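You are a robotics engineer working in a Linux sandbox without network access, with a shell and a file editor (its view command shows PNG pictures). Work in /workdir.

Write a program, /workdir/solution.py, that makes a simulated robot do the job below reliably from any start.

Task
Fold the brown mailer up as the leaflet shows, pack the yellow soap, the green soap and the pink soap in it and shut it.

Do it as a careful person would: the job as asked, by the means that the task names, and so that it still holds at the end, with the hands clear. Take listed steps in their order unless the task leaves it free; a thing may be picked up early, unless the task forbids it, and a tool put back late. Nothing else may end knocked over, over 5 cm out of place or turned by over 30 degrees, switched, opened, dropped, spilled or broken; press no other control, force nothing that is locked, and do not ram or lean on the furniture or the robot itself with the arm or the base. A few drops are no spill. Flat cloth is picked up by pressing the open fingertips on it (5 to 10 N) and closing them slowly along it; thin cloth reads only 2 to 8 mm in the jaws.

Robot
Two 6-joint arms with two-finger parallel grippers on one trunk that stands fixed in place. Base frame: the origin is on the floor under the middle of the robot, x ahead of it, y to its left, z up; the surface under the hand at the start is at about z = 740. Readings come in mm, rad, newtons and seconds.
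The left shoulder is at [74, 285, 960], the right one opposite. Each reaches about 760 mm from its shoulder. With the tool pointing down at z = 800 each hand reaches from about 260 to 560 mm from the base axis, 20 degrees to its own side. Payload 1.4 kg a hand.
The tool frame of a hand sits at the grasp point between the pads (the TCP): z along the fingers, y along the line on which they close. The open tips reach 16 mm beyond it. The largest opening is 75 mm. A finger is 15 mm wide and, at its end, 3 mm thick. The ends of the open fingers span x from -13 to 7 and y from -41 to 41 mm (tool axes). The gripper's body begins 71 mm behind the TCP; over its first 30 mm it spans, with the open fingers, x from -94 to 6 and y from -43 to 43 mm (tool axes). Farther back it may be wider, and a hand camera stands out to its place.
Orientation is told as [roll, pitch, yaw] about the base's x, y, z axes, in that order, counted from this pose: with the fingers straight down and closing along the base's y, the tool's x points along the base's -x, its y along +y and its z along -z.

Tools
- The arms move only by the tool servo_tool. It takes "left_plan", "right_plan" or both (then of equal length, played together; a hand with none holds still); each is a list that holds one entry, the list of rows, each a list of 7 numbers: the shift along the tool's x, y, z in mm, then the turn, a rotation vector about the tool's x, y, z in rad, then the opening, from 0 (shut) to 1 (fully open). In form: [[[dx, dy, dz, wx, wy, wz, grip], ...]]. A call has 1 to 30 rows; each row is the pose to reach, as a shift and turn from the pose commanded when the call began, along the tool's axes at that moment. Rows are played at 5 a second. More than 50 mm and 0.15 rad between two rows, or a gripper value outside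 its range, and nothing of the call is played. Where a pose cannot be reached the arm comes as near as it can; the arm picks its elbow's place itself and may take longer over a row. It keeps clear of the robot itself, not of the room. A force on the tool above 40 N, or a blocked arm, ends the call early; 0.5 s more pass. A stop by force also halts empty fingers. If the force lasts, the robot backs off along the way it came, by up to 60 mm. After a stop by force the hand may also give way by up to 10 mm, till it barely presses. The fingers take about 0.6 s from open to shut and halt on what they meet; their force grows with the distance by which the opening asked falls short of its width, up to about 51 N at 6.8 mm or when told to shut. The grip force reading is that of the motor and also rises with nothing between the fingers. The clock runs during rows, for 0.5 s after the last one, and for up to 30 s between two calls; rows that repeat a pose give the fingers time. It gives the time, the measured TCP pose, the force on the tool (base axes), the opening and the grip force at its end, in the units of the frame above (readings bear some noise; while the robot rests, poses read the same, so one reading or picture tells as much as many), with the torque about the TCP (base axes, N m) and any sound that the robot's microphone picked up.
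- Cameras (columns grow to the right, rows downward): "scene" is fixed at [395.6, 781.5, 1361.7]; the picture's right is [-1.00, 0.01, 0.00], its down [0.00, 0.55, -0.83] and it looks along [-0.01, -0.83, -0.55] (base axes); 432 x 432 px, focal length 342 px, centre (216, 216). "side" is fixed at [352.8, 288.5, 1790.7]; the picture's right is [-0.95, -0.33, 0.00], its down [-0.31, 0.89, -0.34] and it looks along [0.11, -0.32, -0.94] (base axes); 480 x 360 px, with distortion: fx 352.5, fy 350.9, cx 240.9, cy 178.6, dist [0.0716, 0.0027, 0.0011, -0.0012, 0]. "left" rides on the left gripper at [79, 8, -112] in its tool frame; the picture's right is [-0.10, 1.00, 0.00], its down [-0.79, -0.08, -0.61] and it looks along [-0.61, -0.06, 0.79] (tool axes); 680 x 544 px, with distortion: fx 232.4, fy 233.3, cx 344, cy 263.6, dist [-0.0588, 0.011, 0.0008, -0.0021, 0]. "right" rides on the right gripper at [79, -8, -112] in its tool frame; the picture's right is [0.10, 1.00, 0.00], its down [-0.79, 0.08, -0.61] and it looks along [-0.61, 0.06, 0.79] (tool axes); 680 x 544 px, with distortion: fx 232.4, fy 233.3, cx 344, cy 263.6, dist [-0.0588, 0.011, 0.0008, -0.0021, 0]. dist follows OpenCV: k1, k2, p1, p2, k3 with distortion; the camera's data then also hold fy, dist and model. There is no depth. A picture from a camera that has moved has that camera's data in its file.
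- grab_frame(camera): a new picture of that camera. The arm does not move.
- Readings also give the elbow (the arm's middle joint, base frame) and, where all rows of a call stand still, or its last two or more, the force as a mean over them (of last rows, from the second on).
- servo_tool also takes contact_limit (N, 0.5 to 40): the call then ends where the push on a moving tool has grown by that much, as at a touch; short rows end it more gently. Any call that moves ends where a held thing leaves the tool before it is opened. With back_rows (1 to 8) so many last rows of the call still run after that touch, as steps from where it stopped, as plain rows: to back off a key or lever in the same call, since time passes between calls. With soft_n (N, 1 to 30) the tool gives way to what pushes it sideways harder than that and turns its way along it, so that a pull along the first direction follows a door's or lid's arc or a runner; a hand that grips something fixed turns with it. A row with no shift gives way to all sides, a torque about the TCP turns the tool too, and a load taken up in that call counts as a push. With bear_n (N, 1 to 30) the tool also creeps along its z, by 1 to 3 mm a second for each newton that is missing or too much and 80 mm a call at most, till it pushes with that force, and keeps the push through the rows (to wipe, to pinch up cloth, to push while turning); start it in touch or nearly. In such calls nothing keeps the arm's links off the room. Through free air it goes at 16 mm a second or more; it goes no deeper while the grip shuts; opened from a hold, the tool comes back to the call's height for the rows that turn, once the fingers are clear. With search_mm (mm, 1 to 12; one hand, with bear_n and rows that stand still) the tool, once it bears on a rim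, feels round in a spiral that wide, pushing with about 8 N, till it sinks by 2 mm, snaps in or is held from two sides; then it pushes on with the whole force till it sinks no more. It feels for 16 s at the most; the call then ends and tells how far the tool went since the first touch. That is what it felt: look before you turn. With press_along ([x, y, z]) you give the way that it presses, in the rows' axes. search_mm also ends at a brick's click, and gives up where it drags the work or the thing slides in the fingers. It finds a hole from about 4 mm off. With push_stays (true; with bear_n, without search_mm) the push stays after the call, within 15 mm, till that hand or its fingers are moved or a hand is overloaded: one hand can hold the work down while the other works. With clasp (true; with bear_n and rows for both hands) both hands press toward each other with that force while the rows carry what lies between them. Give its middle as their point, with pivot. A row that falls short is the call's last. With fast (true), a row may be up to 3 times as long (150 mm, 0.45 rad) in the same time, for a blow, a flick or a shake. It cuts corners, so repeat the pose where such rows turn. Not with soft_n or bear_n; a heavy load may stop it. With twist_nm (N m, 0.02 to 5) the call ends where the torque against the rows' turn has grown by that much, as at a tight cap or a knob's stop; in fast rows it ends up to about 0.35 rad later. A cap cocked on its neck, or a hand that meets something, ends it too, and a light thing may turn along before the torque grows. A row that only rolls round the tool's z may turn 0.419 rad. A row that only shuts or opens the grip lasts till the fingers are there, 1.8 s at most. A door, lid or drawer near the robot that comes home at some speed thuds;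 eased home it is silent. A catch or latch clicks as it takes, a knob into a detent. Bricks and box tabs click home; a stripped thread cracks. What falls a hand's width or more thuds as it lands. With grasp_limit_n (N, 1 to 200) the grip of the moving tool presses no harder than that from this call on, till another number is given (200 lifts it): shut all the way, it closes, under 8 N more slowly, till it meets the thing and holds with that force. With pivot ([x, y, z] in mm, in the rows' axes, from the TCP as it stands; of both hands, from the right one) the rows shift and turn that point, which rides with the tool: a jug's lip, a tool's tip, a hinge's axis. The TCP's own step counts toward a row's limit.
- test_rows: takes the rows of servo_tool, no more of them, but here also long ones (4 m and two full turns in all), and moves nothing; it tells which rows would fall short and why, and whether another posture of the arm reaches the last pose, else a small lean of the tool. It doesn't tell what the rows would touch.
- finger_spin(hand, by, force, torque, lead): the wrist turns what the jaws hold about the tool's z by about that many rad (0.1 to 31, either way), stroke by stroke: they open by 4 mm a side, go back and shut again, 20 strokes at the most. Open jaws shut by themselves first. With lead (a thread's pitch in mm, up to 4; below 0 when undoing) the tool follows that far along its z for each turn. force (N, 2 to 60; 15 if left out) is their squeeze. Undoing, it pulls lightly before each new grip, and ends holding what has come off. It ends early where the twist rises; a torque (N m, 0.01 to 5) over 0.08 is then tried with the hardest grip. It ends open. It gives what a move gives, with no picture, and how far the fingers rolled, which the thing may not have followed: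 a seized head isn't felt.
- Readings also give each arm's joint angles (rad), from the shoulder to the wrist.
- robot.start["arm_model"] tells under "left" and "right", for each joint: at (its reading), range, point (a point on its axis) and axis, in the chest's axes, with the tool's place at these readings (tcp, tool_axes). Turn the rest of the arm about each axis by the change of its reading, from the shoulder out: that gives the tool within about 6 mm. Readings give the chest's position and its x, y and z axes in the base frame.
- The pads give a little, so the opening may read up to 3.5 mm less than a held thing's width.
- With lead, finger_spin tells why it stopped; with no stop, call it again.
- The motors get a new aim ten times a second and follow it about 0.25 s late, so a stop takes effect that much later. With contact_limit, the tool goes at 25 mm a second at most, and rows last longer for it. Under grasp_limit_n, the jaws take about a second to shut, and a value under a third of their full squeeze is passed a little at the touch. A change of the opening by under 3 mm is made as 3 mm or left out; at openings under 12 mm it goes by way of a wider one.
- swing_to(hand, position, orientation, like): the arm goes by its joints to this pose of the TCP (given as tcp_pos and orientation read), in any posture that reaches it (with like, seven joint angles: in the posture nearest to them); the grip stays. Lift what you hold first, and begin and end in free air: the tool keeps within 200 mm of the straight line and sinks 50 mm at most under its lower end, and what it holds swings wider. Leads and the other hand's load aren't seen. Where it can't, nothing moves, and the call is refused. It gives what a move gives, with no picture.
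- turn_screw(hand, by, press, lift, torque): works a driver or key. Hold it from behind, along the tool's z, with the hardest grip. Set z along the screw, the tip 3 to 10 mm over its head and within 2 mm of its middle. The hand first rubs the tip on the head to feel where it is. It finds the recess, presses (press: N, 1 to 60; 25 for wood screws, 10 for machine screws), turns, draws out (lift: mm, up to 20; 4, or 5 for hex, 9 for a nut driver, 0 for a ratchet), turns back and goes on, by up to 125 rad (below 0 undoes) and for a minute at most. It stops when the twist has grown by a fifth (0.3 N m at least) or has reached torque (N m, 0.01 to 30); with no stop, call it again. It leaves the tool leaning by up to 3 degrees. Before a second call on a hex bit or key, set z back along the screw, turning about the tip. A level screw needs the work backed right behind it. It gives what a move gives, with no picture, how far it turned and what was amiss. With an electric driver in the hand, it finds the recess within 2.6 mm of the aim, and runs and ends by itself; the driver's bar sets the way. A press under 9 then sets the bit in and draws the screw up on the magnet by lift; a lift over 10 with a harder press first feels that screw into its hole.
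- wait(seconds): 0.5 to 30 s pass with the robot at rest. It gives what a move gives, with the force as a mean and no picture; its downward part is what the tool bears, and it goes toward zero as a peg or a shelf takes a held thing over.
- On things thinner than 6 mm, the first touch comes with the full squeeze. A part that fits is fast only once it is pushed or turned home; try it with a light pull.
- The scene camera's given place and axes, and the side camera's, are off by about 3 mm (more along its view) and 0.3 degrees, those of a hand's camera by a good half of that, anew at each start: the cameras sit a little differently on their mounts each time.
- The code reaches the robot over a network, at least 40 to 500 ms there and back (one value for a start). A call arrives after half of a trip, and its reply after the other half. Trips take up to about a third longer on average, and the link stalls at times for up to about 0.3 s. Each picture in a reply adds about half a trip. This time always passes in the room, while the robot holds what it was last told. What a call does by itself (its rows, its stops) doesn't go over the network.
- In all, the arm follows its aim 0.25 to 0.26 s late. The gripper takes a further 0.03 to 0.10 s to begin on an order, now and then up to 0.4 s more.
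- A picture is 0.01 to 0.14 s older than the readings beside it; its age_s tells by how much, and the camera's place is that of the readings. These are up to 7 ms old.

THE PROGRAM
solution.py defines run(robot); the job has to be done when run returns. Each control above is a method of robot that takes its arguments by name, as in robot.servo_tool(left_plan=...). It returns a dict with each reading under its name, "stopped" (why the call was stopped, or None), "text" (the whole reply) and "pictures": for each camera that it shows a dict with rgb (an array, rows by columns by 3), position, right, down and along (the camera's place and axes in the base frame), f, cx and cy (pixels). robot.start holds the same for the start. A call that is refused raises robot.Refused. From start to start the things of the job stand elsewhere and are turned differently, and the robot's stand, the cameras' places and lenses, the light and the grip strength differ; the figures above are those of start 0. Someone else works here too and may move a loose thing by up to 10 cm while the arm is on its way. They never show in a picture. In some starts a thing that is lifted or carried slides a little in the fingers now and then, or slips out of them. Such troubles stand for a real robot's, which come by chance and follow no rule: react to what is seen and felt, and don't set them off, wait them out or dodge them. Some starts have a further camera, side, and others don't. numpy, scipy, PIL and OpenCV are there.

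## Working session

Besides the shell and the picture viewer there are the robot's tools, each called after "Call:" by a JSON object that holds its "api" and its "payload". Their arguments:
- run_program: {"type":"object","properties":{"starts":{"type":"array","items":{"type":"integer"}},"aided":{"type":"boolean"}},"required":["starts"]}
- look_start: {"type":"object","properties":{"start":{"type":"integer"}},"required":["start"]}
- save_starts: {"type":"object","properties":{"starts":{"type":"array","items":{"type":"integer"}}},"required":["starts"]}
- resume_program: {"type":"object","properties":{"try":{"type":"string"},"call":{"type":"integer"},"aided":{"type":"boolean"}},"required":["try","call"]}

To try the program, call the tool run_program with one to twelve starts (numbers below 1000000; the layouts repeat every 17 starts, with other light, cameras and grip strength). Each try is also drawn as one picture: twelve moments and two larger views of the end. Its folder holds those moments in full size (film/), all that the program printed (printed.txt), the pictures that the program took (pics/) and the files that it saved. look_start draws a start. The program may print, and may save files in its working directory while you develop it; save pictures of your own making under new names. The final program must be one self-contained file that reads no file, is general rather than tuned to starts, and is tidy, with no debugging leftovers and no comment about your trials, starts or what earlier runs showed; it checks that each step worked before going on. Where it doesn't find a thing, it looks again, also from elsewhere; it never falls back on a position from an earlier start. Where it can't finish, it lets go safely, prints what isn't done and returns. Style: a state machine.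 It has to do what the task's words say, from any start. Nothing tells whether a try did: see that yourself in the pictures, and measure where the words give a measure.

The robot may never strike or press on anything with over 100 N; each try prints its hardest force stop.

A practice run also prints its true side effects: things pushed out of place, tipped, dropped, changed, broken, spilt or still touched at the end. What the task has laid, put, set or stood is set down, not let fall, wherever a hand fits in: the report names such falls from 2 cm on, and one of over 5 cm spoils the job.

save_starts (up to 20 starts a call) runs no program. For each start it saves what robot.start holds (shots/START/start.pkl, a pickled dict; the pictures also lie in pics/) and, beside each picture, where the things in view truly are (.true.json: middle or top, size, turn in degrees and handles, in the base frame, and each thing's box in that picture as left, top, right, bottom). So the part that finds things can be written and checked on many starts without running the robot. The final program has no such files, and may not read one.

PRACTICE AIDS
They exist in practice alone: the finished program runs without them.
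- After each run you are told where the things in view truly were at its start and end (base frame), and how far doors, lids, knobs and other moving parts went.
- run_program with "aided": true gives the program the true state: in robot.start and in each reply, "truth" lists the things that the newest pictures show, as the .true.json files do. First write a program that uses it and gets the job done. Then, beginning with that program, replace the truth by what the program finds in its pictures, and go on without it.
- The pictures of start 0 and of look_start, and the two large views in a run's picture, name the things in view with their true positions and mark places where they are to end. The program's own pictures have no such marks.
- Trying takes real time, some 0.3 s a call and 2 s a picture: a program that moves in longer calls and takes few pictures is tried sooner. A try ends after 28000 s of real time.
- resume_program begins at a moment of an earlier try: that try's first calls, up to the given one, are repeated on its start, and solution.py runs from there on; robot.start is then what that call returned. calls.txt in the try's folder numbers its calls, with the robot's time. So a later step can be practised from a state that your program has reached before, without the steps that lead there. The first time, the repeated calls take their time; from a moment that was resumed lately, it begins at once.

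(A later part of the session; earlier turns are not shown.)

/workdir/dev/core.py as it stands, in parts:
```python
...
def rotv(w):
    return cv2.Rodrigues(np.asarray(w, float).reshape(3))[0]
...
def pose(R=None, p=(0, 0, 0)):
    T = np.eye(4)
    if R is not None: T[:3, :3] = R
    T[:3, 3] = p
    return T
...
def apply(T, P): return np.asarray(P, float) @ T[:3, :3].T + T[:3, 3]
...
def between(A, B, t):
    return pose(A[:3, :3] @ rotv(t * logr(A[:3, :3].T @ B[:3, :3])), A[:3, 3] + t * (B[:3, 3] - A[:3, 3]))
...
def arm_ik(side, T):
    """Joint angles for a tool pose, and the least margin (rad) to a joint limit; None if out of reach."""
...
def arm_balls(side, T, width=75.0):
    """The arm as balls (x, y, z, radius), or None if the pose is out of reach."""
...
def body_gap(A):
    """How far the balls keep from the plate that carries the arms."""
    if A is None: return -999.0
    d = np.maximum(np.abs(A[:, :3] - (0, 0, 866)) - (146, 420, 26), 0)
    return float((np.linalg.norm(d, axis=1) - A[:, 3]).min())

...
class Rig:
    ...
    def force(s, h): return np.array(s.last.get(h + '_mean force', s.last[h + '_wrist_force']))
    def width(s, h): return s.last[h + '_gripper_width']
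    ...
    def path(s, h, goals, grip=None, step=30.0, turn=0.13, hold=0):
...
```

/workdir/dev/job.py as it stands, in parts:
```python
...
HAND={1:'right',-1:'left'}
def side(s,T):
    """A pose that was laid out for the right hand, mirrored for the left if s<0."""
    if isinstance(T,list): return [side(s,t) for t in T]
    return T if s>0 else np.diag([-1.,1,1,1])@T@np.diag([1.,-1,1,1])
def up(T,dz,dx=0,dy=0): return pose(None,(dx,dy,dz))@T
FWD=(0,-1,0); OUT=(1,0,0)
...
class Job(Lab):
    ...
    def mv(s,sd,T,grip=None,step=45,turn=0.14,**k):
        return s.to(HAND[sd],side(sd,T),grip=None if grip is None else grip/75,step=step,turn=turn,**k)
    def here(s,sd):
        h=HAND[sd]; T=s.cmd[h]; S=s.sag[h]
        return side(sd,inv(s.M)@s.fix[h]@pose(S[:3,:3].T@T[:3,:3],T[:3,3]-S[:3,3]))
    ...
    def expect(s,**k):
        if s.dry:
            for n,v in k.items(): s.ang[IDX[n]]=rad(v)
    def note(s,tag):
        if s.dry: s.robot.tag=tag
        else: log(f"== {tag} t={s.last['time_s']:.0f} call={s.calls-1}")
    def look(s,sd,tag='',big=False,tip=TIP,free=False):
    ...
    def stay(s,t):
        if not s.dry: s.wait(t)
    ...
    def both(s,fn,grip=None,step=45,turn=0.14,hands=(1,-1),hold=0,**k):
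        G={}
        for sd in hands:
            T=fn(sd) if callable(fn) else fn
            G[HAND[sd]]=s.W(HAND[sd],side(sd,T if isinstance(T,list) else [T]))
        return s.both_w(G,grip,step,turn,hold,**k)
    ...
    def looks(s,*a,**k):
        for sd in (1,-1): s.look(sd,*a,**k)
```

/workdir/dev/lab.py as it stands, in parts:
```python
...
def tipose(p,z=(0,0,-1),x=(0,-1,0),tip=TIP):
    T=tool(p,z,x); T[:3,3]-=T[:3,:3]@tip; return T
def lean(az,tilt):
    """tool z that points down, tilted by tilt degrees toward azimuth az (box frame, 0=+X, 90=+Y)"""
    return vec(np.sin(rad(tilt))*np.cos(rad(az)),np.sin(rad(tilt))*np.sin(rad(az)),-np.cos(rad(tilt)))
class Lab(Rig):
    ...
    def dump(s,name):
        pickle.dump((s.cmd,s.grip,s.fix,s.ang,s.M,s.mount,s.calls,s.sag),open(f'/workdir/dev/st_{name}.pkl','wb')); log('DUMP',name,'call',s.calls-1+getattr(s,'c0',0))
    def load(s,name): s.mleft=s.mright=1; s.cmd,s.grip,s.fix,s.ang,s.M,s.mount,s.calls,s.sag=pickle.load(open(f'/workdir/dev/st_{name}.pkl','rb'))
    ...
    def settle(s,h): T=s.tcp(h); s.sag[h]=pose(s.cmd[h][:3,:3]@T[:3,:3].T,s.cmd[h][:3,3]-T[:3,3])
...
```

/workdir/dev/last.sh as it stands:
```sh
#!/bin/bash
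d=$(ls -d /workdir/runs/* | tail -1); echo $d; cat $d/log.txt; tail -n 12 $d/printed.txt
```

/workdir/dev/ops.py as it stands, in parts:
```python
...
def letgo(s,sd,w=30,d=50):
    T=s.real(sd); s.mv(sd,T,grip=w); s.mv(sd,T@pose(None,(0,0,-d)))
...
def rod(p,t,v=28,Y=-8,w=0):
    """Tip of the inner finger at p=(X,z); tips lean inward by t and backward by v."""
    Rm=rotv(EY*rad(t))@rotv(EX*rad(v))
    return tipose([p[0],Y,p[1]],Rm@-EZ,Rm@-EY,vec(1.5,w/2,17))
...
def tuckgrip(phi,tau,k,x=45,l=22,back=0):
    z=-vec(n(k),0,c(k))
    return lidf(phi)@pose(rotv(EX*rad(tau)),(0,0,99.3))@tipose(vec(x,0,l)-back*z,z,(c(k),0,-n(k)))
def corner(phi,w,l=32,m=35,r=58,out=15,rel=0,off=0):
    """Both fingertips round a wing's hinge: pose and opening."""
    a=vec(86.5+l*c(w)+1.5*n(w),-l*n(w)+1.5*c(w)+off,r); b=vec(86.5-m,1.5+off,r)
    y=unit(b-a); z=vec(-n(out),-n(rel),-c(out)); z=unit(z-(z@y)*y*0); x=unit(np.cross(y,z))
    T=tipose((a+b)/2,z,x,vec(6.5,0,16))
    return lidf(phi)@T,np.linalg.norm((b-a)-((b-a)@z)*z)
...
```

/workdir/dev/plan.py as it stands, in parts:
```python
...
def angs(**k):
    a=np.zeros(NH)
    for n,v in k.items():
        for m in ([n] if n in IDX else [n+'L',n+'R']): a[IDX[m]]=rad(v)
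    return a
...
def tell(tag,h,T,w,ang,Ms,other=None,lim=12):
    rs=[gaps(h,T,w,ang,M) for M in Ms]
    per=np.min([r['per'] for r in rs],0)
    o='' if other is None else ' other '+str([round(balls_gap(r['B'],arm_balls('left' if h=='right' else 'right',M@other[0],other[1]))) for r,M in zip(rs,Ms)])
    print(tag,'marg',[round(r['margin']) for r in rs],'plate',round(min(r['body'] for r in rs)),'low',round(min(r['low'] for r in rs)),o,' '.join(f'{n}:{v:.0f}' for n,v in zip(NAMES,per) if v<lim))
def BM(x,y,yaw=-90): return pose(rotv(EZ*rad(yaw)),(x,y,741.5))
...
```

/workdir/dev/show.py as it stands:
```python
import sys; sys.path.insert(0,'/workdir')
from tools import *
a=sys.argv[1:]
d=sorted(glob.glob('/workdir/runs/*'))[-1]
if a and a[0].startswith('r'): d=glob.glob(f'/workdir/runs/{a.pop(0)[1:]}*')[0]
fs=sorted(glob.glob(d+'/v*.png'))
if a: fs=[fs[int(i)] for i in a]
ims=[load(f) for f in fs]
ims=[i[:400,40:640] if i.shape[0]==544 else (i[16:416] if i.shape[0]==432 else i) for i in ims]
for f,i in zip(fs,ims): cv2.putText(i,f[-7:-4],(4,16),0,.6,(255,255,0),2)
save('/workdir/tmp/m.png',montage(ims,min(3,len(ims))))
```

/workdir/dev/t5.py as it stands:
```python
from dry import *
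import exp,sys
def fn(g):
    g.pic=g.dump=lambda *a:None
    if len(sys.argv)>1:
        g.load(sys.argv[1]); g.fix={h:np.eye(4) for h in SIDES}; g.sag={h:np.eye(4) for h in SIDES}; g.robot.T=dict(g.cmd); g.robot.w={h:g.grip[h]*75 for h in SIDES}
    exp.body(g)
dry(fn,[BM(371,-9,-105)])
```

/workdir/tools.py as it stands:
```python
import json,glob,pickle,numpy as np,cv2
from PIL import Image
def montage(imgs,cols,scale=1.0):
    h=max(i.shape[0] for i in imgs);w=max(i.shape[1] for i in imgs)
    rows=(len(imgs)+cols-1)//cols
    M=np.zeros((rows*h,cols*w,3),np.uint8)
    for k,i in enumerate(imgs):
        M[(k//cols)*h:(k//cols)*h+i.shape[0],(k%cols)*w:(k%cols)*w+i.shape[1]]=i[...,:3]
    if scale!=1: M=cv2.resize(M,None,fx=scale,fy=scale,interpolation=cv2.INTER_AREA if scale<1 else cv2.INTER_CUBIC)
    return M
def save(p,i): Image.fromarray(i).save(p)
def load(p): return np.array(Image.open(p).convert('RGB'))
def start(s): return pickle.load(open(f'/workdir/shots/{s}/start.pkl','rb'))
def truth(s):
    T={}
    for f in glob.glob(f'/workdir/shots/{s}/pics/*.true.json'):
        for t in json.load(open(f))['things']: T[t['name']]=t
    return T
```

Call:
{"api": "resume_program", "payload": {"try": "064_start0", "call": 252, "aided": true}}

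```text
start 0: the program ran to its end; ended at 348 s after 27 calls; force stops 0; side effects: order box left dust is still touched; picture: runs/065_start0/film.png
truly, at the start (base frame, mm): brown mailer middle [371.0, -9.0, 741.0], turned -105.0 degrees; yellow soap middle [337.0, 270.0, 748.0], turned -115.0 degrees; brown mailer inside top [375.0, -10.0, 743.0], turned -105.0 degrees; green soap middle [333.0, -352.0, 748.0], turned -125.0 degrees; pink soap middle [510.0, -338.0, 748.0], turned -106.0 degrees; brown mailer right inner wall middle [320.0, -201.0, 741.0], turned to -0.0 degrees (shut 90.0, open 0.0); brown mailer right wall top middle [329.0, -168.0, 741.0], turned to -0.0 degrees (shut 90.0, open 0.0); brown mailer right outer wall middle [338.0, -134.0, 741.0], turned to -0.0 degrees (shut 90.0, open 0.0); brown mailer right back ear middle [420.0, -143.0, 741.0], turned to 0.0 degrees (shut 90.0, open 0.0); brown mailer front wall middle [291.0, 12.0, 741.0], turned to 0.0 degrees (shut 90.0, open 0.0); brown mailer right front ear middle [262.0, -102.0, 741.0], turned to -0.0 degrees (shut 90.0, open 0.0); brown mailer left front ear middle [322.0, 126.0, 741.0], turned to -0.0 degrees (shut 90.0, open 0.0); brown mailer right lid wing middle [502.0, -157.0, 741.0], turned to 0.0 degrees (shut 90.0, open 0.0); brown mailer left outer wall middle [404.0, 117.0, 741.0], turned to -0.0 degrees (shut 90.0, open 0.0); brown mailer back wall middle [452.0, -30.0, 741.0], turned to -0.0 degrees (shut 90.0, open 0.0); brown mailer left wall top middle [413.0, 151.0, 741.0], turned to -0.0 degrees (shut 90.0, open 0.0)
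truly, at the end (base frame, mm): brown mailer middle [460.0, 15.0, 741.0], turned -117.0 degrees; yellow soap middle [336.0, 271.0, 748.0], turned -115.0 degrees; brown mailer inside top [464.0, 13.0, 743.0], turned -117.0 degrees; green soap middle [333.0, -352.0, 748.0], turned -125.0 degrees; pink soap middle [510.0, -338.0, 748.0], turned -106.0 degrees; brown mailer left lid wing middle [541.0, 97.0, 852.0], turned to -0.1 degrees (shut 90.0, open 0.0); brown mailer left wall top middle [503.0, 100.0, 805.0], turned to 84.3 degrees (shut 90.0, open 0.0); brown mailer left outer wall middle [505.0, 103.0, 773.0], turned to 89.6 degrees (shut 90.0, open 0.0); brown mailer right lid wing middle [441.0, -99.0, 852.0], turned to -1.4 degrees (shut 90.0, open 0.0); brown mailer tuck flap middle [451.0, 19.0, 893.0], turned to 81.0 degrees (shut 90.0, open 0.0); brown mailer lid middle [491.0, -1.0, 852.0], turned to 18.9 degrees (shut 90.0, open 0.0); brown mailer right wall top middle [417.0, -70.0, 805.0], turned to 81.1 degrees (shut 90.0, open 0.0); brown mailer back wall middle [506.0, -8.0, 773.0], turned to 90.5 degrees (shut 90.0, open 0.0); brown mailer front wall middle [414.0, 38.0, 773.0], turned to 89.5 degrees (shut 90.0, open 0.0); brown mailer right back ear middle [442.0, -83.0, 771.0], turned to 89.5 degrees (shut 90.0, open 0.0); brown mailer right outer wall middle [415.0, -73.0, 773.0], turned to 89.6 degrees (shut 90.0, open 0.0)
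truly, parts that move: brown mailer right inner wall turns from 90 (shut) to 0 (open) degrees: -0 at the start, -0 to 99.2 on the way, 98.1 at the end; brown mailer right wall top turns from 90 (shut) to 0 (open) degrees: -0 at the start, -0 to 81.3 on the way, 81.1 at the end; brown mailer right outer wall turns from 90 (shut) to 0 (open) degrees: -0 at the start, -0 to 90.3 on the way, 89.6 at the end; brown mailer right back ear turns from 90 (shut) to 0 (open) degrees: 0 at the start, 0 to 89.5 on the way, 89.5 at the end; brown mailer front wall turns from 90 (shut) to 0 (open) degrees: 0 at the start, 0 to 89.5 on the way, 89.5 at the end; brown mailer right front ear turns from 90 (shut) to 0 (open) degrees: -0 at the start, -0 to 89.8 on the way, 89.5 at the end; brown mailer left front ear turns from 90 (shut) to 0 (open) degrees: -0 at the start, -0 to 89.5 on the way, 89.5 at the end; brown mailer right lid wing turns from 90 (shut) to 0 (open) degrees: 0 at the start, -2.7 to 0 on the way, -1.4 at the end
```

```bash
cd /workdir; dev/last.sh
```

```text
/workdir/runs/065_start0
== tuckfold t=311 call=252
v00 beside l [127.3  47.4 140.9] F [-0.1 -0.1  1.4] w36 hit0.63 d 6.7 sag [ 3.  -1.2  1.7] box(418,-7,741,-83) lid=-1 bearL=90 wingL=-1 outerL=90 topL=80 innerL=99 fearR=90 outerR=90 topR=81 innerR=98
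v01 lid held l [ 69.6  21.6 106.9] F [-1.8 -1.6  3.7] w2 hit0.41 d 3.2 box(407,-6,742,-88) front=89 back=91 lid=32 bearL=90 wingL=-3 outerL=90 topL=81 innerL=98 outerR=90 topR=81
v02 above r [  7.1  -5.8 194.1] F [ 3.3 -4.8  0.5] w60 hit0.78 d 1.3 sag [ 3.9  2.6 -4.6] box(408,-6,741,-88) front=89 back=91 lid=32 tuck=2 wingL=-3 outerL=90 topL=81 bearR=90 outerR=90 topR=81 innerR=98
v03 65 r [ 11.5 -31.1 130.6] F [ 1.4 -3.1 12.4] w66 hit0.56 d 2.4 box(410,-5,745,-89) tilt=2 front=89 back=91 lid=36 tuck=64 wingL=-3 outerL=90 topL=83 fearR=90 outerR=90 topR=81 innerR=98
v04 110 r [ 16.4 -17.3 109.8] F [-0.5 -1.4  6.9] w66 hit0.56 d 3.1 box(426,1,747,-84) tilt=3 front=89 back=91 lid=38 tuck=101 wingL=-4 outerL=90 topL=84 fearR=90 outerR=90 topR=81 innerR=98
v05 straddle r [ 14.1 -11.  100.9] F [ 2.7 -6.2 12.5] w41 hit0.52 d 3.1 box(441,8,749,-80) tilt=4 front=89 back=91 lid=41 tuck=124 wingL=-6 outerL=90 topL=84 innerL=95 fearR=90 wingR=-2 topR=81 innerR=98
v06 pinched r [ 17.4  -2.7 101.7] F [  4.9 -12.1   7.2] w24 hit0.46 d 3.7 box(453,15,750,-76) tilt=5 front=89 back=91 lid=42 tuck=142 wingL=-7 outerL=90 topL=84 innerL=95 wingR=-3 topR=81 innerR=98
v07 off r [ -2.1  -8.4 143.4] F [ 1.1 -3.3 -1.3] w70 hit0.50 d 5.3 sag [-7.8 -2.3 -2.9] box(437,5,750,-80) tilt=5 front=90 back=91 lid=39 tuck=84 wingL=-4 outerL=90 topL=84 fearR=90 wingR=-1 outerR=90 topR=81 innerR=98
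  unreachable right [169.3  13.4 198.5] (array([ 0.1,  1. ,  0.5,  1.6,  1. , -0.1]), -0.11061781080516853)
   > right hand out of reach, approached as far as the arm can: row 13 (row 13: joint 4 at its end (1 is at the shoulder); short by 7.0 mm and 0.07 rad)
v09 back l [60.5 79.4 95.7] F [-0.6 -3.5  1.7] w2 hit0.07 d 0.8 box(424,10,774,-82) tilt=29 front=90 back=91 lid=17 tuck=84 wingL=-1 outerL=90 topL=84 fearR=90 wingR=-1 outerR=90 topR=81
v10 off l [123.3  19.1 135.5] F [ 1.4 -2.8 -0.3] w30 hit0.50 d 9.7 sag [-13.7   1.2   4.2] box(461,15,741,-117) front=90 back=90 lid=18 tuck=81 wingL=-1 outerL=90 topL=84 bearR=90 wingR=-1 outerR=90 topR=81 innerR=98
DUMP m call 279
```

```bash
cd /workdir/dev; cat >> ops.py <<'E'
def soapgrip(t=27,off=-8,lean_=0,z=0):
    """In the soap's frame (x across, y along and away, origin under its middle)."""
    Rm=rotv(EY*rad(lean_))@rotv(EX*rad(t))
    return tipose([0,off-5,2+z],Rm@-EZ,Rm@-EY,vec(6.5,0,16.5))
E
cat > t12.py <<'E'
from plan import *
from ops import *
import sys; sys.path.insert(0,'/workdir')
import json,glob
for i in range(17):
    T={}
    for f in glob.glob(f'/workdir/shots/{i}/pics/*.true.json'):
        for t in json.load(open(f))['things']: T[t['name']]=t
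    out=[]
    for nme,h in (('yellow soap','left'),('green soap','right'),('pink soap','right')):
        t=T[nme]; r=[]
        for flip in (0,180):
            S=pose(rotv(EZ*rad(t['yaw']+flip)),(*t['centre'][:2],740))
            for tilt in (27,):
                G=S@soapgrip(tilt); r.append((round(deg(arm_ik(h,G)[1])),round(body_gap(arm_balls(h,G,60)))))
        out.append(f"{nme[0]} {t['centre'][0]:.0f},{t['centre'][1]:.0f},{t['yaw']:.0f} {r}")
    m=T['brown mailer']; print(i,f"M {m['centre'][0]:.0f},{m['centre'][1]:.0f},{m['yaw']:.0f} |",' | '.join(out))
box=dict(front=90,back=90,fear=90,bear=90,outer=90,top=90,inner=90)
Ms=[BM(411,0),BM(390,0),BM(411,40),BM(411,-40)]
for x,l in ((50,0),(50,-8),(50,-12),(50,-16),(0,0)):
    for w in (42,48):
        tell(f'{x} {l} {w}','right',pose(None,(x,4,1.5))@soapgrip(27,lean_=l),w,angs(**box),Ms,lim=10)
E
python3 t12.py
```

```text
0 M 371,-9,-105 | y 337,270,-115 [(22, 42), (-48, 136)] | g 333,-352,-125 [(23, 43), (-44, 128)] | p 510,-338,-106 [(66, 200), (-57, -999)]
1 M 419,148,-117 | y 396,376,-61 [(38, 98), (-49, 193)] | g 367,-260,-99 [(29, 55), (-49, 174)] | p 479,-274,-76 [(57, 172), (-54, 242)]
2 M 351,33,-31 | y 360,331,-57 [(29, 67), (-41, 155)] | g 288,-320,-102 [(10, -6), (-57, 93)] | p 408,-302,-82 [(38, 98), (-56, 216)]
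3 M 288,-18,-116 | y 309,285,-110 [(15, 11), (-50, 110)] | g 285,-373,-63 [(19, 12), (-28, 83)] | p 374,-386,-96 [(33, 62), (-55, 183)]
4 M 277,-58,-83 | y 287,269,-57 [(16, -1), (-31, 82)] | g 298,-376,-102 [(15, -4), (-58, 103)] | p 384,-331,-85 [(33, 73), (-54, 193)]
5 M 263,-22,-121 | y 278,307,-88 [(7, -6), (-62, 89)] | g 280,-385,-86 [(14, -6), (-43, 90)] | p 427,-366,-97 [(44, 114), (-60, 235)]
6 M 323,9,-113 | y 280,376,-111 [(17, 1), (-32, 80)] | g 330,-333,-97 [(20, 19), (-62, 138)] | p 418,-302,-96 [(40, 105), (-58, 227)]
7 M 463,63,-137 | y 442,397,-126 [(59, 175), (-20, 236)] | g 432,-247,-78 [(45, 124), (-59, 237)] | p 572,-284,-69 [(69, 238), (-57, -999)]
8 M 333,6,-102 | y 281,279,-118 [(10, -3), (-46, 78)] | g 352,-381,-89 [(28, 40), (-49, 164)] | p 444,-380,-90 [(50, 131), (-53, 238)]
9 M 350,106,-87 | y 371,388,-77 [(32, 61), (-60, 176)] | g 365,-268,-56 [(31, 82), (-40, 160)] | p 486,-237,-101 [(61, 174), (-46, 241)]
10 M 354,63,-87 | y 370,353,-60 [(31, 73), (-46, 167)] | g 343,-305,-105 [(23, 34), (-51, 147)] | p 484,-317,-124 [(62, 191), (-36, 242)]
11 M 416,53,-83 | y 408,406,-82 [(42, 96), (-55, 217)] | g 389,-246,-68 [(35, 90), (-52, 189)] | p 575,-272,-53 [(64, 240), (-57, -999)]
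12 M 425,59,-103 | y 376,366,-65 [(32, 74), (-52, 175)] | g 355,-225,-97 [(29, 43), (-46, 163)] | p 457,-294,-70 [(52, 156), (-47, 242)]
13 M 349,-48,-104 | y 343,339,-55 [(25, 53), (-41, 138)] | g 291,-331,-73 [(13, -4), (-44, 94)] | p 447,-318,-84 [(48, 136), (-55, 241)]
14 M 309,85,-119 | y 285,348,-89 [(11, -6), (-54, 97)] | g 315,-334,-58 [(22, 30), (-32, 111)] | p 459,-285,-89 [(51, 146), (-61, 242)]
15 M 445,104,-92 | y 416,378,-80 [(42, 104), (-60, 222)] | g 445,-236,-109 [(52, 137), (-39, 240)] | p 555,-274,-88 [(72, 236), (-57, -999)]
16 M 359,-43,-123 | y 337,229,-89 [(24, 26), (-50, 149)] | g 363,-437,-65 [(43, 103), (-22, 162)] | p 514,-383,-60 [(69, 228), (-29, 239)]
50 0 42 marg [66, 61, 70, 58] plate 81 low 30  base:2 front:8 lid:3 tuck:10 fearR:0 wingR:3 outerR:3 topR:-3 innerR:-3
50 0 48 marg [66, 61, 70, 58] plate 81 low 30  base:2 front:8 lid:3 tuck:10 fearR:-2 bearR:10 wingR:3 outerR:0 topR:-6 innerR:-6
50 -8 42 marg [65, 64, 60, 65] plate 81 low 26  base:-1 front:6 lid:2 fearR:8 wingR:5 topR:5 innerR:5
50 -8 48 marg [65, 64, 60, 65] plate 81 low 26  base:-1 front:5 lid:2 fearR:6 wingR:3 outerR:9 topR:3 innerR:3
50 -12 42 marg [61, 61, 55, 62] plate 81 low 24  base:-2 front:3 lid:2 topR:9 innerR:9
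50 -12 48 marg [61, 61, 55, 62] plate 81 low 23  base:-2 front:3 lid:2 fearR:10 wingR:10 topR:6 innerR:7
50 -16 42 marg [57, 58, 49, 59] plate 81 low 22  base:-2 front:1 lid:2
50 -16 48 marg [57, 58, 49, 59] plate 81 low 21  base:-2 front:1 lid:2
0 0 42 marg [69, 69, 62, 68] plate 81 low 30  base:2 front:8 lid:3
0 0 48 marg [69, 69, 62, 68] plate 81 low 30  base:2 front:8 lid:3
```

```bash
cd /workdir/dev; python3 - <<'E'
p='ops.py'; t=open(p).read()
t+='''def soap(s,sd,name,x,ln):
    s.note(name); h=HAND[sd]
    t=dict(centre={'y':(337,270),'g':(333,-352),'p':(510,-338)}[name[0]],yaw={'y':-115,'g':-125,'p':-106}[name[0]])
    S=inv(s.M)@pose(rotv(EZ*rad(t['yaw'])),(*t['centre'][:2],740))
    G=lambda z: side(sd,S@soapgrip(z=z))
    s.mv(sd,[up(G(130),0,0,30),G(45)],grip=72,grasp_limit_n=12); s.dry or s.settle(h); s.pic(h)
    s.mv(sd,G(0),step=15); s.mv(sd,G(0),grip=0,hold=2); s.mv(sd,G(100)); s.dry or log('w',s.width(h),s.force(h))
    P=lambda z: pose(None,(x,4,1.5+abs(ln)*.35))@soapgrip(lean_=ln,z=z)
    s.mv(sd,[up(P(100),0,0,-25),up(P(72),0,0,-6)]); s.look(sd,'over',True,free=True)
    s.mv(sd,[P(30),P(-3)],step=15,contact_limit=8); s.look(sd,'down'); s.mv(sd,s.here(sd),grip=50); s.mv(sd,[P(30),up(P(70),0,0,-8),up(P(110),0,0,-25)]); s.look(sd,'up',free=True)
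    s.mv(sd,rod((190,130),15,10),grasp_limit_n=200)
    s.dry or log({k:(apply(inv(s.M),v['centre']),v['yaw'],v['tilt']) for k,v in s.truth.items() if 'soap' in k})
def holdside(s,sd,Y=-8):
    s.mv(sd,[rod((78,110),0,20,Y=-35,w=34),rod((78,76),0,20,Y=-22,w=34)],grip=34); s.look(sd,'above',True,free=True)
    s.mv(sd,rod((78,36),0,20,Y=Y,w=34),step=20); s.mv(sd,rod((78,34),0,20,Y=Y,w=34),grip=0); s.look(sd,'holds')
def tuckturn(s,sd=1,k=50):
    s.note('tuckturn')
    s.mv(sd,[tuckgrip(0,10,k,back=110),tuckgrip(0,0,k,back=62)],grip=40); s.look(sd,'beside',True,free=True)
    s.mv(sd,tuckgrip(0,0,k),step=20); s.mv(sd,tuckgrip(0,0,k),grip=0); s.look(sd,'gripped')
    s.mv(sd,[tuckgrip(-a*.27,a,k) for a in np.linspace(0,115,12)[1:]],step=25); s.expect(lid=-31,tuck=115); s.look(sd,'turned'); s.stay(4)
    s.mv(sd,[tuckgrip(p,a,k) for p,a in ((-22,95),(-12,75),(-5,66))]); s.expect(lid=-5,tuck=66); letgo(s,sd,30,70); s.look(sd,'off',free=True); s.pic('scene')
'''
open(p,'w').write(t)
E
cat > exp.py <<'E'
from ops import *
def body(s):
    soap(s,-1,'yellow',53,-10); soap(s,1,'green',53,-10); soap(s,1,'pink',0,0); s.pic('scene'); s.dump('m')
    holdside(s,-1); tuckturn(s); s.dump('n')
def run(robot):
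    s=Job(robot); s.load('l'); body(s)
E
python3 t5.py l
```

```text
7 yellow l topL:1 innerL:1
16 green r topR:1 innerR:1
29 pink l lid:0 wingL:0
30 pink l lid:-1 fearL:1 wingL:-1 outerL:-4 topL:-4 innerL:-4
33 tuckturn r tuck:-5
34 tuckturn r marg:[4] lid:-6 tuck:-4 wingR:2
35 tuckturn r tuck:-4
time 59.29999999999999 calls 37
```

```bash
cd /workdir/dev; sed -i 's/,0,20,Y=/,0,28,Y=/g' ops.py; python3 t5.py l
```

```text
7 yellow l topL:1 innerL:1
16 green r topR:1 innerR:1
30 pink l fearL:-1 outerL:-5 topL:-5 innerL:-4
33 tuckturn r tuck:-5
34 tuckturn r marg:[4] lid:-6 tuck:-4 wingR:2
35 tuckturn r tuck:-4
time 59.29999999999999 calls 37
```

Call:
{"api": "resume_program", "payload": {"try": "064_start0", "call": 252, "aided": true}}

```text
start 0: the program ran to its end; ended at 394 s after 58 calls; force stops 3, the hardest at 56 N; side effects: order box left side is still touched; order box left inner is still touched; picture: runs/066_start0/film.png
truly, at the start (base frame, mm): brown mailer middle [371.0, -9.0, 741.0], turned -105.0 degrees; yellow soap middle [337.0, 270.0, 748.0], turned -115.0 degrees; brown mailer inside top [375.0, -10.0, 743.0], turned -105.0 degrees; green soap middle [333.0, -352.0, 748.0], turned -125.0 degrees; pink soap middle [510.0, -338.0, 748.0], turned -106.0 degrees; brown mailer right inner wall middle [320.0, -201.0, 741.0], turned to -0.0 degrees (shut 90.0, open 0.0); brown mailer right wall top middle [329.0, -168.0, 741.0], turned to -0.0 degrees (shut 90.0, open 0.0); brown mailer right outer wall middle [338.0, -134.0, 741.0], turned to -0.0 degrees (shut 90.0, open 0.0); brown mailer right back ear middle [420.0, -143.0, 741.0], turned to 0.0 degrees (shut 90.0, open 0.0); brown mailer front wall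 middle [291.0, 12.0, 741.0], turned to 0.0 degrees (shut 90.0, open 0.0); brown mailer right front ear middle [262.0, -102.0, 741.0], turned to -0.0 degrees (shut 90.0, open 0.0); brown mailer left front ear middle [322.0, 126.0, 741.0], turned to -0.0 degrees (shut 90.0, open 0.0); brown mailer right lid wing middle [502.0, -157.0, 741.0], turned to 0.0 degrees (shut 90.0, open 0.0); brown mailer left outer wall middle [404.0, 117.0, 741.0], turned to -0.0 degrees (shut 90.0, open 0.0); brown mailer back wall middle [452.0, -30.0, 741.0], turned to -0.0 degrees (shut 90.0, open 0.0); brown mailer left wall top middle [413.0, 151.0, 741.0], turned to -0.0 degrees (shut 90.0, open 0.0)
truly, at the end (base frame, mm): brown mailer middle [434.0, 6.0, 742.0], turned -81.0 degrees; yellow soap middle [339.0, 265.0, 748.0], turned -115.0 degrees; brown mailer inside top [438.0, 6.0, 743.0], turned -81.0 degrees; green soap middle [336.0, -349.0, 748.0], turned -123.0 degrees; pink soap middle [440.0, 4.0, 752.0], turned -82.0 degrees; brown mailer left wall top middle [419.0, 99.0, 805.0], turned to 80.5 degrees (shut 90.0, open 0.0); brown mailer left inner wall middle [419.0, 96.0, 775.0], turned to 99.8 degrees (shut 90.0, open 0.0); brown mailer left outer wall middle [418.0, 103.0, 773.0], turned to 89.7 degrees (shut 90.0, open 0.0); brown mailer left front ear middle [390.0, 95.0, 772.0], turned to 89.5 degrees (shut 90.0, open 0.0); brown mailer left back ear middle [447.0, 104.0, 772.0], turned to 89.5 degrees (shut 90.0, open 0.0); brown mailer left lid wing middle [472.0, 123.0, 855.0], turned to -1.3 degrees (shut 90.0, open 0.0); brown mailer front wall middle [383.0, -3.0, 773.0], turned to 89.4 degrees (shut 90.0, open 0.0); brown mailer back wall middle [485.0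, 14.0, 774.0], turned to 90.0 degrees (shut 90.0, open 0.0); brown mailer right lid wing middle [507.0, -94.0, 855.0], turned to -0.1 degrees (shut 90.0, open 0.0); brown mailer tuck flap middle [472.0, 12.0, 921.0], turned to 59.1 degrees (shut 90.0, open 0.0); brown mailer lid middle [490.0, 15.0, 855.0], turned to -5.6 degrees (shut 90.0, open 0.0)
truly, parts that move: brown mailer right inner wall turns from 90 (shut) to 0 (open) degrees: -0 at the start, -0 to 98.2 on the way, 98.2 at the end; brown mailer right wall top turns from 90 (shut) to 0 (open) degrees: -0 at the start, -0 to 81.1 on the way, 81.1 at the end; brown mailer right outer wall turns from 90 (shut) to 0 (open) degrees: -0 at the start, -0 to 89.6 on the way, 89.6 at the end; brown mailer right back ear turns from 90 (shut) to 0 (open) degrees: 0 at the start, 0 to 89.5 on the way, 89.5 at the end; brown mailer front wall turns from 90 (shut) to 0 (open) degrees: 0 at the start, 0 to 89.4 on the way, 89.4 at the end; brown mailer right front ear turns from 90 (shut) to 0 (open) degrees: -0 at the start, -0 to -0 on the way, -0 at the end; brown mailer left front ear turns from 90 (shut) to 0 (open) degrees: -0 at the start, -0 to 89.5 on the way, 89.5 at the end; brown mailer right lid wing turns from 90 (shut) to 0 (open) degrees: 0 at the start, -0.1 to 0 on the way, -0.1 at the end
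```

```bash
cd /workdir; dev/last.sh
```

```text
/workdir/runs/066_start0
== yellow t=311 call=252
   > stopped in row 4 (left hand): the force on the tool passed its limit at 44 N (the readings are from after the stop); the commanded pose is now the measured one
w 36.2 [-1.4 -0.1 -2. ]
v01 over l [46.1  1.6 72.1] F [-0.4 -0.6  1.1] w1 hit0.45 d 12.5 sag [ 3.9  4.  -3.6] box(418,-7,744,-83) tilt=3 front=89 back=89 lid=-1 fearL=90 bearL=90 wingL=-1 outerL=90 topL=80 innerL=99 topR=81
v02 down l [53.7 -1.3  9. ] F [ 0.1 -0.4  1.3] w1 hit0.39 d 3.7 box(418,-7,744,-83) tilt=2 front=89 back=89 lid=-1 bearL=90 wingL=-1 outerL=90 topL=80 innerL=99 outerR=90 topR=81
v03 up l [ 55.6 -23.7 116.2] F [-0.3  0.6 -2.7] w50 hit0.60 d 4.3 sag [-1.6  4.4 -0.9] box(426,-6,741,-85) front=89 back=89 lid=-1 bearL=90 wingL=-1 outerL=90 topL=80 innerL=99 topR=81
{'yellow soap': (array([-277.6,  -63. ,    6.5]), -115.0, 0), 'green soap': (array([ 336.6, -122.8,    6.5]), -125.0, 0), 'pink soap': (array([338.1,  54.7,   6.5]), -106.0, 0)}
== green t=328 call=265
   > stopped in row 4 (right hand): the force on the tool passed its limit at 56 N (the readings are from after the stop); the commanded pose is now the measured one
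   > stopped in row 3 (right hand): the force on the tool passed its limit at 49 N (the readings are from after the stop); the commanded pose is now the measured one
w 54.7 [-0.7  1.  -2.3]
v05 over r [50.5 -5.4 75.1] F [ 3.2 -2.6  0.6] w3 hit0.43 d 7.5 sag [ 1.5 -0.  -1.1] box(426,-6,741,-85) front=89 back=89 lid=-1 wingL=-1 topL=80 innerL=99 outerR=90 topR=81 innerR=98
v06 down r [52.9 -4.   6.7] F [0.3 0.5 2.3] w0 hit0.37 d 1.8 box(426,-6,741,-85) front=89 back=89 lid=-1 wingL=-1 outerL=90 topL=80 innerL=99 outerR=90 topR=81 innerR=98
v07 up r [ 53.9 -24.8 113.6] F [ 0.5  1.2 -0.6] w50 hit0.55 d 5.2 sag [-5.3 -3.6  2.1] box(426,-6,741,-84) front=89 back=89 lid=-1 wingL=-1 outerL=90 topL=80 outerR=90 topR=81 innerR=98
{'yellow soap': (array([-278.6,  -58.2,    6.5]), -115.0, 0), 'green soap': (array([ 331.7, -125.4,    6.5]), -123.0, 0), 'pink soap': (array([339. ,  48.8,   6.5]), -106.0, 0)}
== pink t=348 call=278
w 41.5 [ 0.5  0.3 -1.7]
v09 over r [10.3 -9.8 77.2] F [ 3.5 -4.4 -0.2] w42 hit0.47 d 4.2 sag [ 5.7  2.9 -0.8] box(427,4,741,-81) front=89 back=89 wingL=-1 topL=80 innerL=99 outerR=90 topR=81 innerR=98
v10 down r [1.5 0.8 3.2] F [ 1.1 -0.6  3.7] w42 hit0.31 d 3.6 box(428,5,741,-81) front=89 back=89 lid=-1 wingL=-1 outerL=90 topL=80 innerL=99 outerR=90 topR=81 innerR=98
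v11 up r [ -4.3 -21.3 112.3] F [ 0.4  0.8 -1.8] w50 hit0.53 d 4.6 sag [-4.9 -5.8  0.2] box(429,5,741,-82) front=89 back=89 lid=-1 wingL=-1 outerL=90 topL=80 innerL=99 topR=81 innerR=98
{'yellow soap': (array([-270. ,  -52.9,    6.5]), -115.0, 0), 'green soap': (array([ 337.6, -141.4,    6.5]), -123.0, 0), 'pink soap': (array([0.8, 5.9, 9.5]), -83.0, 0)}
DUMP m call 292
v13 above l [101.8 -30.1  75.7] F [-1.3 -0.4  1.3] w34 hit0.39 d 3.1 sag [ 8.  -3.4 -0.5] box(429,5,741,-82) front=89 back=89 lid=-1 fearL=90 wingL=-1 outerL=90 topL=80 innerL=99 outerR=90 topR=81
v14 holds l [97.6 -2.5 34.6] F [-1.4 -2.1  7.9] w9 hit0.33 d 1.3 box(431,3,743,-81) tilt=1 front=89 back=89 lid=-1 fearL=90 wingL=-1 outerL=90 topL=81 innerL=100 outerR=90 topR=81
== tuckturn t=374 call=297
v15 beside r [104.2  50.6 221.6] F [-0.  -5.3 -1.3] w40 hit0.57 d 6.5 sag [-6.8  0.   0.2] box(431,3,743,-81) tilt=1 front=89 back=89 lid=-1 fearL=90 wingL=-1 outerL=90 topL=81 innerL=100 topR=81
v16 gripped r [ 44.2  47.6 183.9] F [ 0.4  0.3 -0.4] w2 hit0.50 d 2.2 box(431,3,743,-81) tilt=1 front=89 back=90 lid=2 tuck=-3 fearL=90 wingL=-1 outerL=90 topL=81 innerL=100 topR=81
v17 turned r [ 42.   77.4 157.3] F [ 5.5 -1.3  4.9] w2 hit0.63 d 5.7 box(431,5,742,-81) front=89 back=85 lid=-20 tuck=107 fearL=90 bearL=90 wingL=-1 outerL=90 topL=81 innerL=100
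v18 off r [ 96.7  -9.3 199.8] F [-0.8  2.2 -1.5] w30 hit0.49 d 5.3 sag [-6.1  0.5 -4.4] box(434,6,742,-81) front=89 back=90 lid=-6 tuck=59 fearL=90 bearL=90 wingL=-1 outerL=90 topL=80 innerL=100
DUMP n call 310
```

```bash
cd /workdir/dev; python3 - <<'E'
p='ops.py'; t=open(p).read()
t+='''def shove(s,sd,goal):
    T=s.here(sd); M=s.M; G=[]
    for a,z in ((0,2),(1,2),(1,-2)): s.M=between(M,goal,a); G.append(s.W(HAND[sd],side(sd,up(T,z))))
    if not s.dry: s.M=M
    s.go(HAND[sd],G,step=20,turn=.08); s.look(sd,'moved')
def wings(s,phi0,to=52):
    s.note('wings')
    def go(rows,**k):
        C=[corner(p,w,**q) for p,w,q in rows]
        return s.both([T for T,o in C],grip=[o for T,o in C],**k)
    go([(phi0,0,dict(r=135,off=0,rel=-15)),(phi0,0,dict(r=112,off=18,rel=-10))]); s.looks('behind',True,free=True)
    go([(phi0,0,dict(off=16))],step=20); s.looks('low',free=True)
    M=s.M
    go([(phi0,w,{}) for w in (0,20,40,60,80,100,108)],step=12); s.expect(wing=100); s.looks('folded'); s.pic('scene'); s.M=M
    go([(p,108,{}) for p in np.linspace(phi0,30,5)[1:]],step=12); s.expect(lid=30); s.looks('30'); s.M=M
    go([(p,100,dict(rel=(p-30)*.5)) for p in np.linspace(30,to,4)[1:]],step=12); s.expect(lid=to,wing=90); s.looks('down'); s.pic('scene')
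    go([(to,75,dict(rel=10,off=4)),(to,75,dict(rel=10,off=25,r=90))],step=20); s.expect(lid=35);  s.both(tipose([150,0,170],lean(180,15),FWD)); s.looks('off',free=True); s.pic('scene')
'''
open(p,'w').write(t)
E
cat > exp.py <<'E'
from ops import *
def body(s):
    shove(s,-1,pose(rotv(EZ*rad(-90)),(405,0,741.5))); letgo(s,-1,30,60); s.mv(-1,tipose([140,0,170],lean(180,15),FWD)); s.mv(1,tipose([150,0,200],lean(180,25),FWD)); s.dump('o')
    wings(s,-5); s.dump('p')
def run(robot):
    s=Job(robot); s.load('n'); body(s)
E
python3 t5.py n
```

```text
Traceback (most recent call last):
  File "/workdir/dev/t5.py", line 8, in <module>
    dry(fn,[BM(371,-9,-105)])
    ~~~^^^^^^^^^^^^^^^^^^^^^^
  File "/workdir/dev/dry.py", line 31, in dry
    f=Fake(M); g=job.Job(f); g.M=M; fn(g); reps.append(f.rep)
                                    ~~^^^
  File "/workdir/dev/t5.py", line 7, in fn
    exp.body(g)
    ~~~~~~~~^^^
  File "/workdir/dev/exp.py", line 4, in body
    wings(s,-5); s.dump('p')
    ~~~~~^^^^^^
  File "/workdir/dev/ops.py", line 252, in wings
    go([(phi0,w,{}) for w in (0,20,40,60,80,100,108)],step=12); s.expect(wing=100); s.looks('folded'); s.pic('scene'); s.M=M
                                                                ~~~~~~~~^^^^^^^^^^
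  File "/workdir/dev/job.py", line 26, in expect
    for n,v in k.items(): s.ang[IDX[n]]=rad(v)
                                ~~~^^^
KeyError: 'wing'
```

```bash
cd /workdir/dev; python3 - <<'E'
p='job.py'; t=open(p).read()
t=t.replace("for n,v in k.items(): s.ang[IDX[n]]=rad(v)","for n,v in k.items(): s.ang[[IDX[m] for m in ([n] if n in IDX else [n+'L',n+'R'])]]=rad(v)")
open(p,'w').write(t)
E
python3 t5.py n
```

```text
1  l lid:-3 tuck:-5 fearL:-2 wingL:-2 outerL:-2 topL:-6 innerL:-6
2  l outerL:1 topL:2
3  l tuck:-2
4  l tuck:-1
7 wings lr marg:[1]
8 wings lr marg:[7] lid:-1 tuck:0 wingL:-5 wingR:-5
9 wings lr lid:-8 tuck:-12 wingL:-5 wingR:-5
10 wings lr lid:-8 tuck:-10 wingL:-3 wingR:-3
time 22.6 calls 12
```

```bash
cd /workdir/dev; sed -i 's/go(\[(phi0,0,dict(r=135,off=0,rel=-15)),(phi0,0,dict(r=112,off=18,rel=-10))\])/go([(phi0,0,dict(r=150,off=-20,rel=-20,m=5)),(phi0,0,dict(r=125,off=14,rel=-15,m=20)),(phi0,0,dict(r=105,off=18,rel=-8))])/' ops.py; python3 t5.py n
```

```text
1  l lid:-3 tuck:-5 fearL:-2 wingL:-2 outerL:-2 topL:-6 innerL:-6
2  l outerL:1 topL:2
3  l tuck:-2
4  l tuck:-1
7 wings lr marg:[1]
8 wings lr marg:[7] lid:-1 tuck:0 wingL:-5 wingR:-5
9 wings lr lid:-8 tuck:-12 wingL:-5 wingR:-5
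10 wings lr lid:-8 tuck:-10 wingL:-3 wingR:-3
time 22.8 calls 12
```

Call:
{"api": "resume_program", "payload": {"try": "066_start0", "call": 310, "aided": true}}

```text
start 0: the program ran to its end; ended at 422 s after 28 calls; force stops 3, the hardest at 56 N; side effects: order box left dust is still touched; picture: runs/067_start0/film.png
truly, at the start (base frame, mm): brown mailer middle [371.0, -9.0, 741.0], turned -105.0 degrees; yellow soap middle [337.0, 270.0, 748.0], turned -115.0 degrees; brown mailer inside top [375.0, -10.0, 743.0], turned -105.0 degrees; green soap middle [333.0, -352.0, 748.0], turned -125.0 degrees; pink soap middle [510.0, -338.0, 748.0], turned -106.0 degrees; brown mailer right inner wall middle [320.0, -201.0, 741.0], turned to -0.0 degrees (shut 90.0, open 0.0); brown mailer right wall top middle [329.0, -168.0, 741.0], turned to -0.0 degrees (shut 90.0, open 0.0); brown mailer right outer wall middle [338.0, -134.0, 741.0], turned to -0.0 degrees (shut 90.0, open 0.0); brown mailer right back ear middle [420.0, -143.0, 741.0], turned to 0.0 degrees (shut 90.0, open 0.0); brown mailer front wall middle [291.0, 12.0, 741.0], turned to 0.0 degrees (shut 90.0, open 0.0); brown mailer right front ear middle [262.0, -102.0, 741.0], turned to -0.0 degrees (shut 90.0, open 0.0); brown mailer left front ear middle [322.0, 126.0, 741.0], turned to -0.0 degrees (shut 90.0, open 0.0); brown mailer right lid wing middle [502.0, -157.0, 741.0], turned to 0.0 degrees (shut 90.0, open 0.0); brown mailer left outer wall middle [404.0, 117.0, 741.0], turned to -0.0 degrees (shut 90.0, open 0.0); brown mailer back wall middle [452.0, -30.0, 741.0], turned to -0.0 degrees (shut 90.0, open 0.0); brown mailer left wall top middle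 [413.0, 151.0, 741.0], turned to -0.0 degrees (shut 90.0, open 0.0)
truly, at the end (base frame, mm): brown mailer middle [234.0, 16.0, 742.0], turned -84.0 degrees; yellow soap middle [339.0, 265.0, 748.0], turned -115.0 degrees; brown mailer inside top [237.0, 16.0, 745.0], turned -84.0 degrees; green soap middle [336.0, -349.0, 748.0], turned -123.0 degrees; pink soap middle [244.0, 16.0, 755.0], turned -85.0 degrees; brown mailer left lid wing middle [231.0, 129.0, 856.0], turned to 1.5 degrees (shut 90.0, open 0.0); brown mailer right lid wing middle [253.0, -90.0, 862.0], turned to 1.3 degrees (shut 90.0, open 0.0); brown mailer left wall top middle [209.0, 110.0, 801.0], turned to 88.1 degrees (shut 90.0, open 0.0); brown mailer right wall top middle [228.0, -79.0, 807.0], turned to 81.1 degrees (shut 90.0, open 0.0); brown mailer lid middle [242.0, 20.0, 859.0], turned to 14.3 degrees (shut 90.0, open 0.0); brown mailer left outer wall middle [216.0, 114.0, 771.0], turned to 89.6 degrees (shut 90.0, open 0.0); brown mailer tuck flap middle [190.0, 15.0, 902.0], turned to 60.8 degrees (shut 90.0, open 0.0); brown mailer left inner wall middle [216.0, 107.0, 772.0], turned to 91.3 degrees (shut 90.0, open 0.0); brown mailer right outer wall middle [236.0, -82.0, 776.0], turned to 89.6 degrees (shut 90.0, open 0.0); brown mailer left front ear middle [189.0, 107.0, 762.0], turned to 89.5 degrees (shut 90.0, open 0.0); brown mailer right inner wall middle [235.0, -75.0, 777.0], turned to 98.2 degrees (shut 90.0, open 0.0)
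truly, parts that move: brown mailer right inner wall turns from 90 (shut) to 0 (open) degrees: -0 at the start, -0 to 98.2 on the way, 98.2 at the end; brown mailer right wall top turns from 90 (shut) to 0 (open) degrees: -0 at the start, -0 to 81.1 on the way, 81.1 at the end; brown mailer right outer wall turns from 90 (shut) to 0 (open) degrees: -0 at the start, -0 to 89.6 on the way, 89.6 at the end; brown mailer right back ear turns from 90 (shut) to 0 (open) degrees: 0 at the start, 0 to 89.5 on the way, 89.5 at the end; brown mailer front wall turns from 90 (shut) to 0 (open) degrees: 0 at the start, 0 to 89.5 on the way, 89.5 at the end; brown mailer right front ear turns from 90 (shut) to 0 (open) degrees: -0 at the start, -0 to -0 on the way, -0 at the end; brown mailer left front ear turns from 90 (shut) to 0 (open) degrees: -0 at the start, -0 to 89.5 on the way, 89.5 at the end; brown mailer right lid wing turns from 90 (shut) to 0 (open) degrees: 0 at the start, -0.1 to 4.3 on the way, 1.3 at the end
```

```bash
cd /workdir; dev/last.sh; python3 dev/show.py 5 7 8 10 12 15
```

```text
/workdir/runs/067_start0
v00 moved l [95.2 -5.1 37.1] F [1.2 1.9 8.7] w9 hit0.32 d 2.4 box(416,-1,744,-88) tilt=2 front=89 back=90 lid=-6 tuck=59 fearL=90 bearL=90 wingL=-1 outerL=90 topL=80 innerL=100
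DUMP o call 316
== wings t=404 call=316
  unreachable right 2 [499.4 -83.4 926.2]
v01 behind r [ 79.8  87.2 163.3] F [ 1.5 -1.9  0.1] w65 hit0.75 d 5.3 sag [-7.3 -1.   0.7] box(415,-1,741,-89) lid=-7 tuck=58 bearL=90 wingL=-1 outerL=90 topL=80 innerL=99 outerR=90 topR=81 innerR=98
v02 behind l [ 91.8  97.3 159.8] F [-2.3 -7.5 -1.2] w65 hit0.67 d 10.2 sag [-3.3 -3.3 -0.4] box(415,-1,741,-89) lid=-7 tuck=58 bearL=90 wingL=-1 topL=80 innerL=99 bearR=90 outerR=90 topR=81 innerR=98
  unreachable right 0 [495.3 -87.5 879.5]
  unreachable left 0 [494.7  83.7 876.4]
   > right hand out of reach, approached as far as the arm can: row 1 (row 1: joint 4 at its end (1 is at the shoulder); short by 7.0 mm and 0.035 rad)
v03 low r [ 81.2  81.8 156.2] F [ 0.8 -4.2  0.1] w65 hit0.73 d 3.4 sag [0. 0. 0.] box(415,-1,741,-89) lid=-7 tuck=58 bearL=90 wingL=-1 outerL=90 topL=80 innerL=99 bearR=90 topR=81 innerR=98
v04 low l [ 92.   92.8 144.8] F [-2.4 -5.6 -1.5] w65 hit0.62 d 2.8 sag [-13.5  -9.6 -27.8] box(415,-1,741,-89) lid=-7 tuck=58 bearL=90 wingL=-1 outerL=90 topL=80 innerL=99 bearR=90 topR=81 innerR=98
  unreachable left 0 [467.9  73.7 849.9]
  unreachable left 1 [462.3  73.7 850.1]
v05 folded r [ 70.4  80.8 117.6] F [-1.4  5.7 -0.1] w41 hit0.73 d 2.9 box(375,-3,741,-89) back=91 lid=-4 tuck=58 wingL=1 outerL=90 topL=80 innerL=99 bearR=90 wingR=2 topR=81 innerR=98
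v06 folded l [ 67.4  80.7 110.1] F [ 2.2  7.2 -1.3] w42 hit0.95 d 3.2 box(375,-3,741,-89) front=90 back=91 lid=-4 tuck=58 wingL=1 outerL=90 topL=80 wingR=2 outerR=90 topR=81 innerR=98
v08 30 r [ 69.  103.9 100. ] F [-0.4  3.1 -0.8] w41 hit0.61 d 0.6 box(314,-2,741,-89) front=90 back=91 lid=7 tuck=66 wingL=2 outerL=90 topL=80 wingR=2 topR=81 innerR=98
v09 30 l [ 67.1 106.9  88.4] F [ 0.9  3.  -0.1] w42 hit0.00 d 0.0 box(314,-2,741,-89) front=90 back=91 lid=6 tuck=67 wingL=2 outerL=90 topL=80 innerL=99 wingR=2 topR=81 innerR=98
v10 down r [ 69.4 100.5  81.5] F [-1.2  3.1 -1.3] w45 hit0.29 d 0.6 box(308,-1,741,-90) front=90 back=91 lid=22 tuck=95 wingL=2 outerL=90 topL=80 innerL=99 wingR=1 topR=81 innerR=98
v11 down l [ 64.3 104.5  72. ] F [-1.   1.7  3.2] w45 hit0.00 d 0.0 box(308,-1,741,-90) front=90 back=91 lid=22 tuck=96 wingL=2 outerL=90 topL=80 innerL=99 wingR=1 topR=81 innerR=98
   > left hand out of reach, approached as far as the arm can: row 6 (row 6: the arm would meet the robot's body; short by 5.0 mm and 0.017 rad)
v13 off r [160.9  14.8 137.2] F [ 0.4 -2.8 -0.2] w55 hit0.18 d 1.0 sag [-17.3  -6.4  34.6] box(234,16,742,-84) tilt=13 lid=14 tuck=61 fearL=90 wingL=2 outerL=90 topL=88 innerL=91 wingR=1 outerR=90 topR=81 innerR=98
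v14 off l [133.2   5.9 137.1] F [-1.4 -2.7 -0.3] w54 hit0.06 d 1.7 sag [-1.3 -3.6  6.5] box(234,16,742,-84) tilt=14 lid=14 tuck=61 fearL=90 wingL=2 outerL=90 topL=88 innerL=91 wingR=1 outerR=90 topR=81 innerR=98
DUMP p call 338
```

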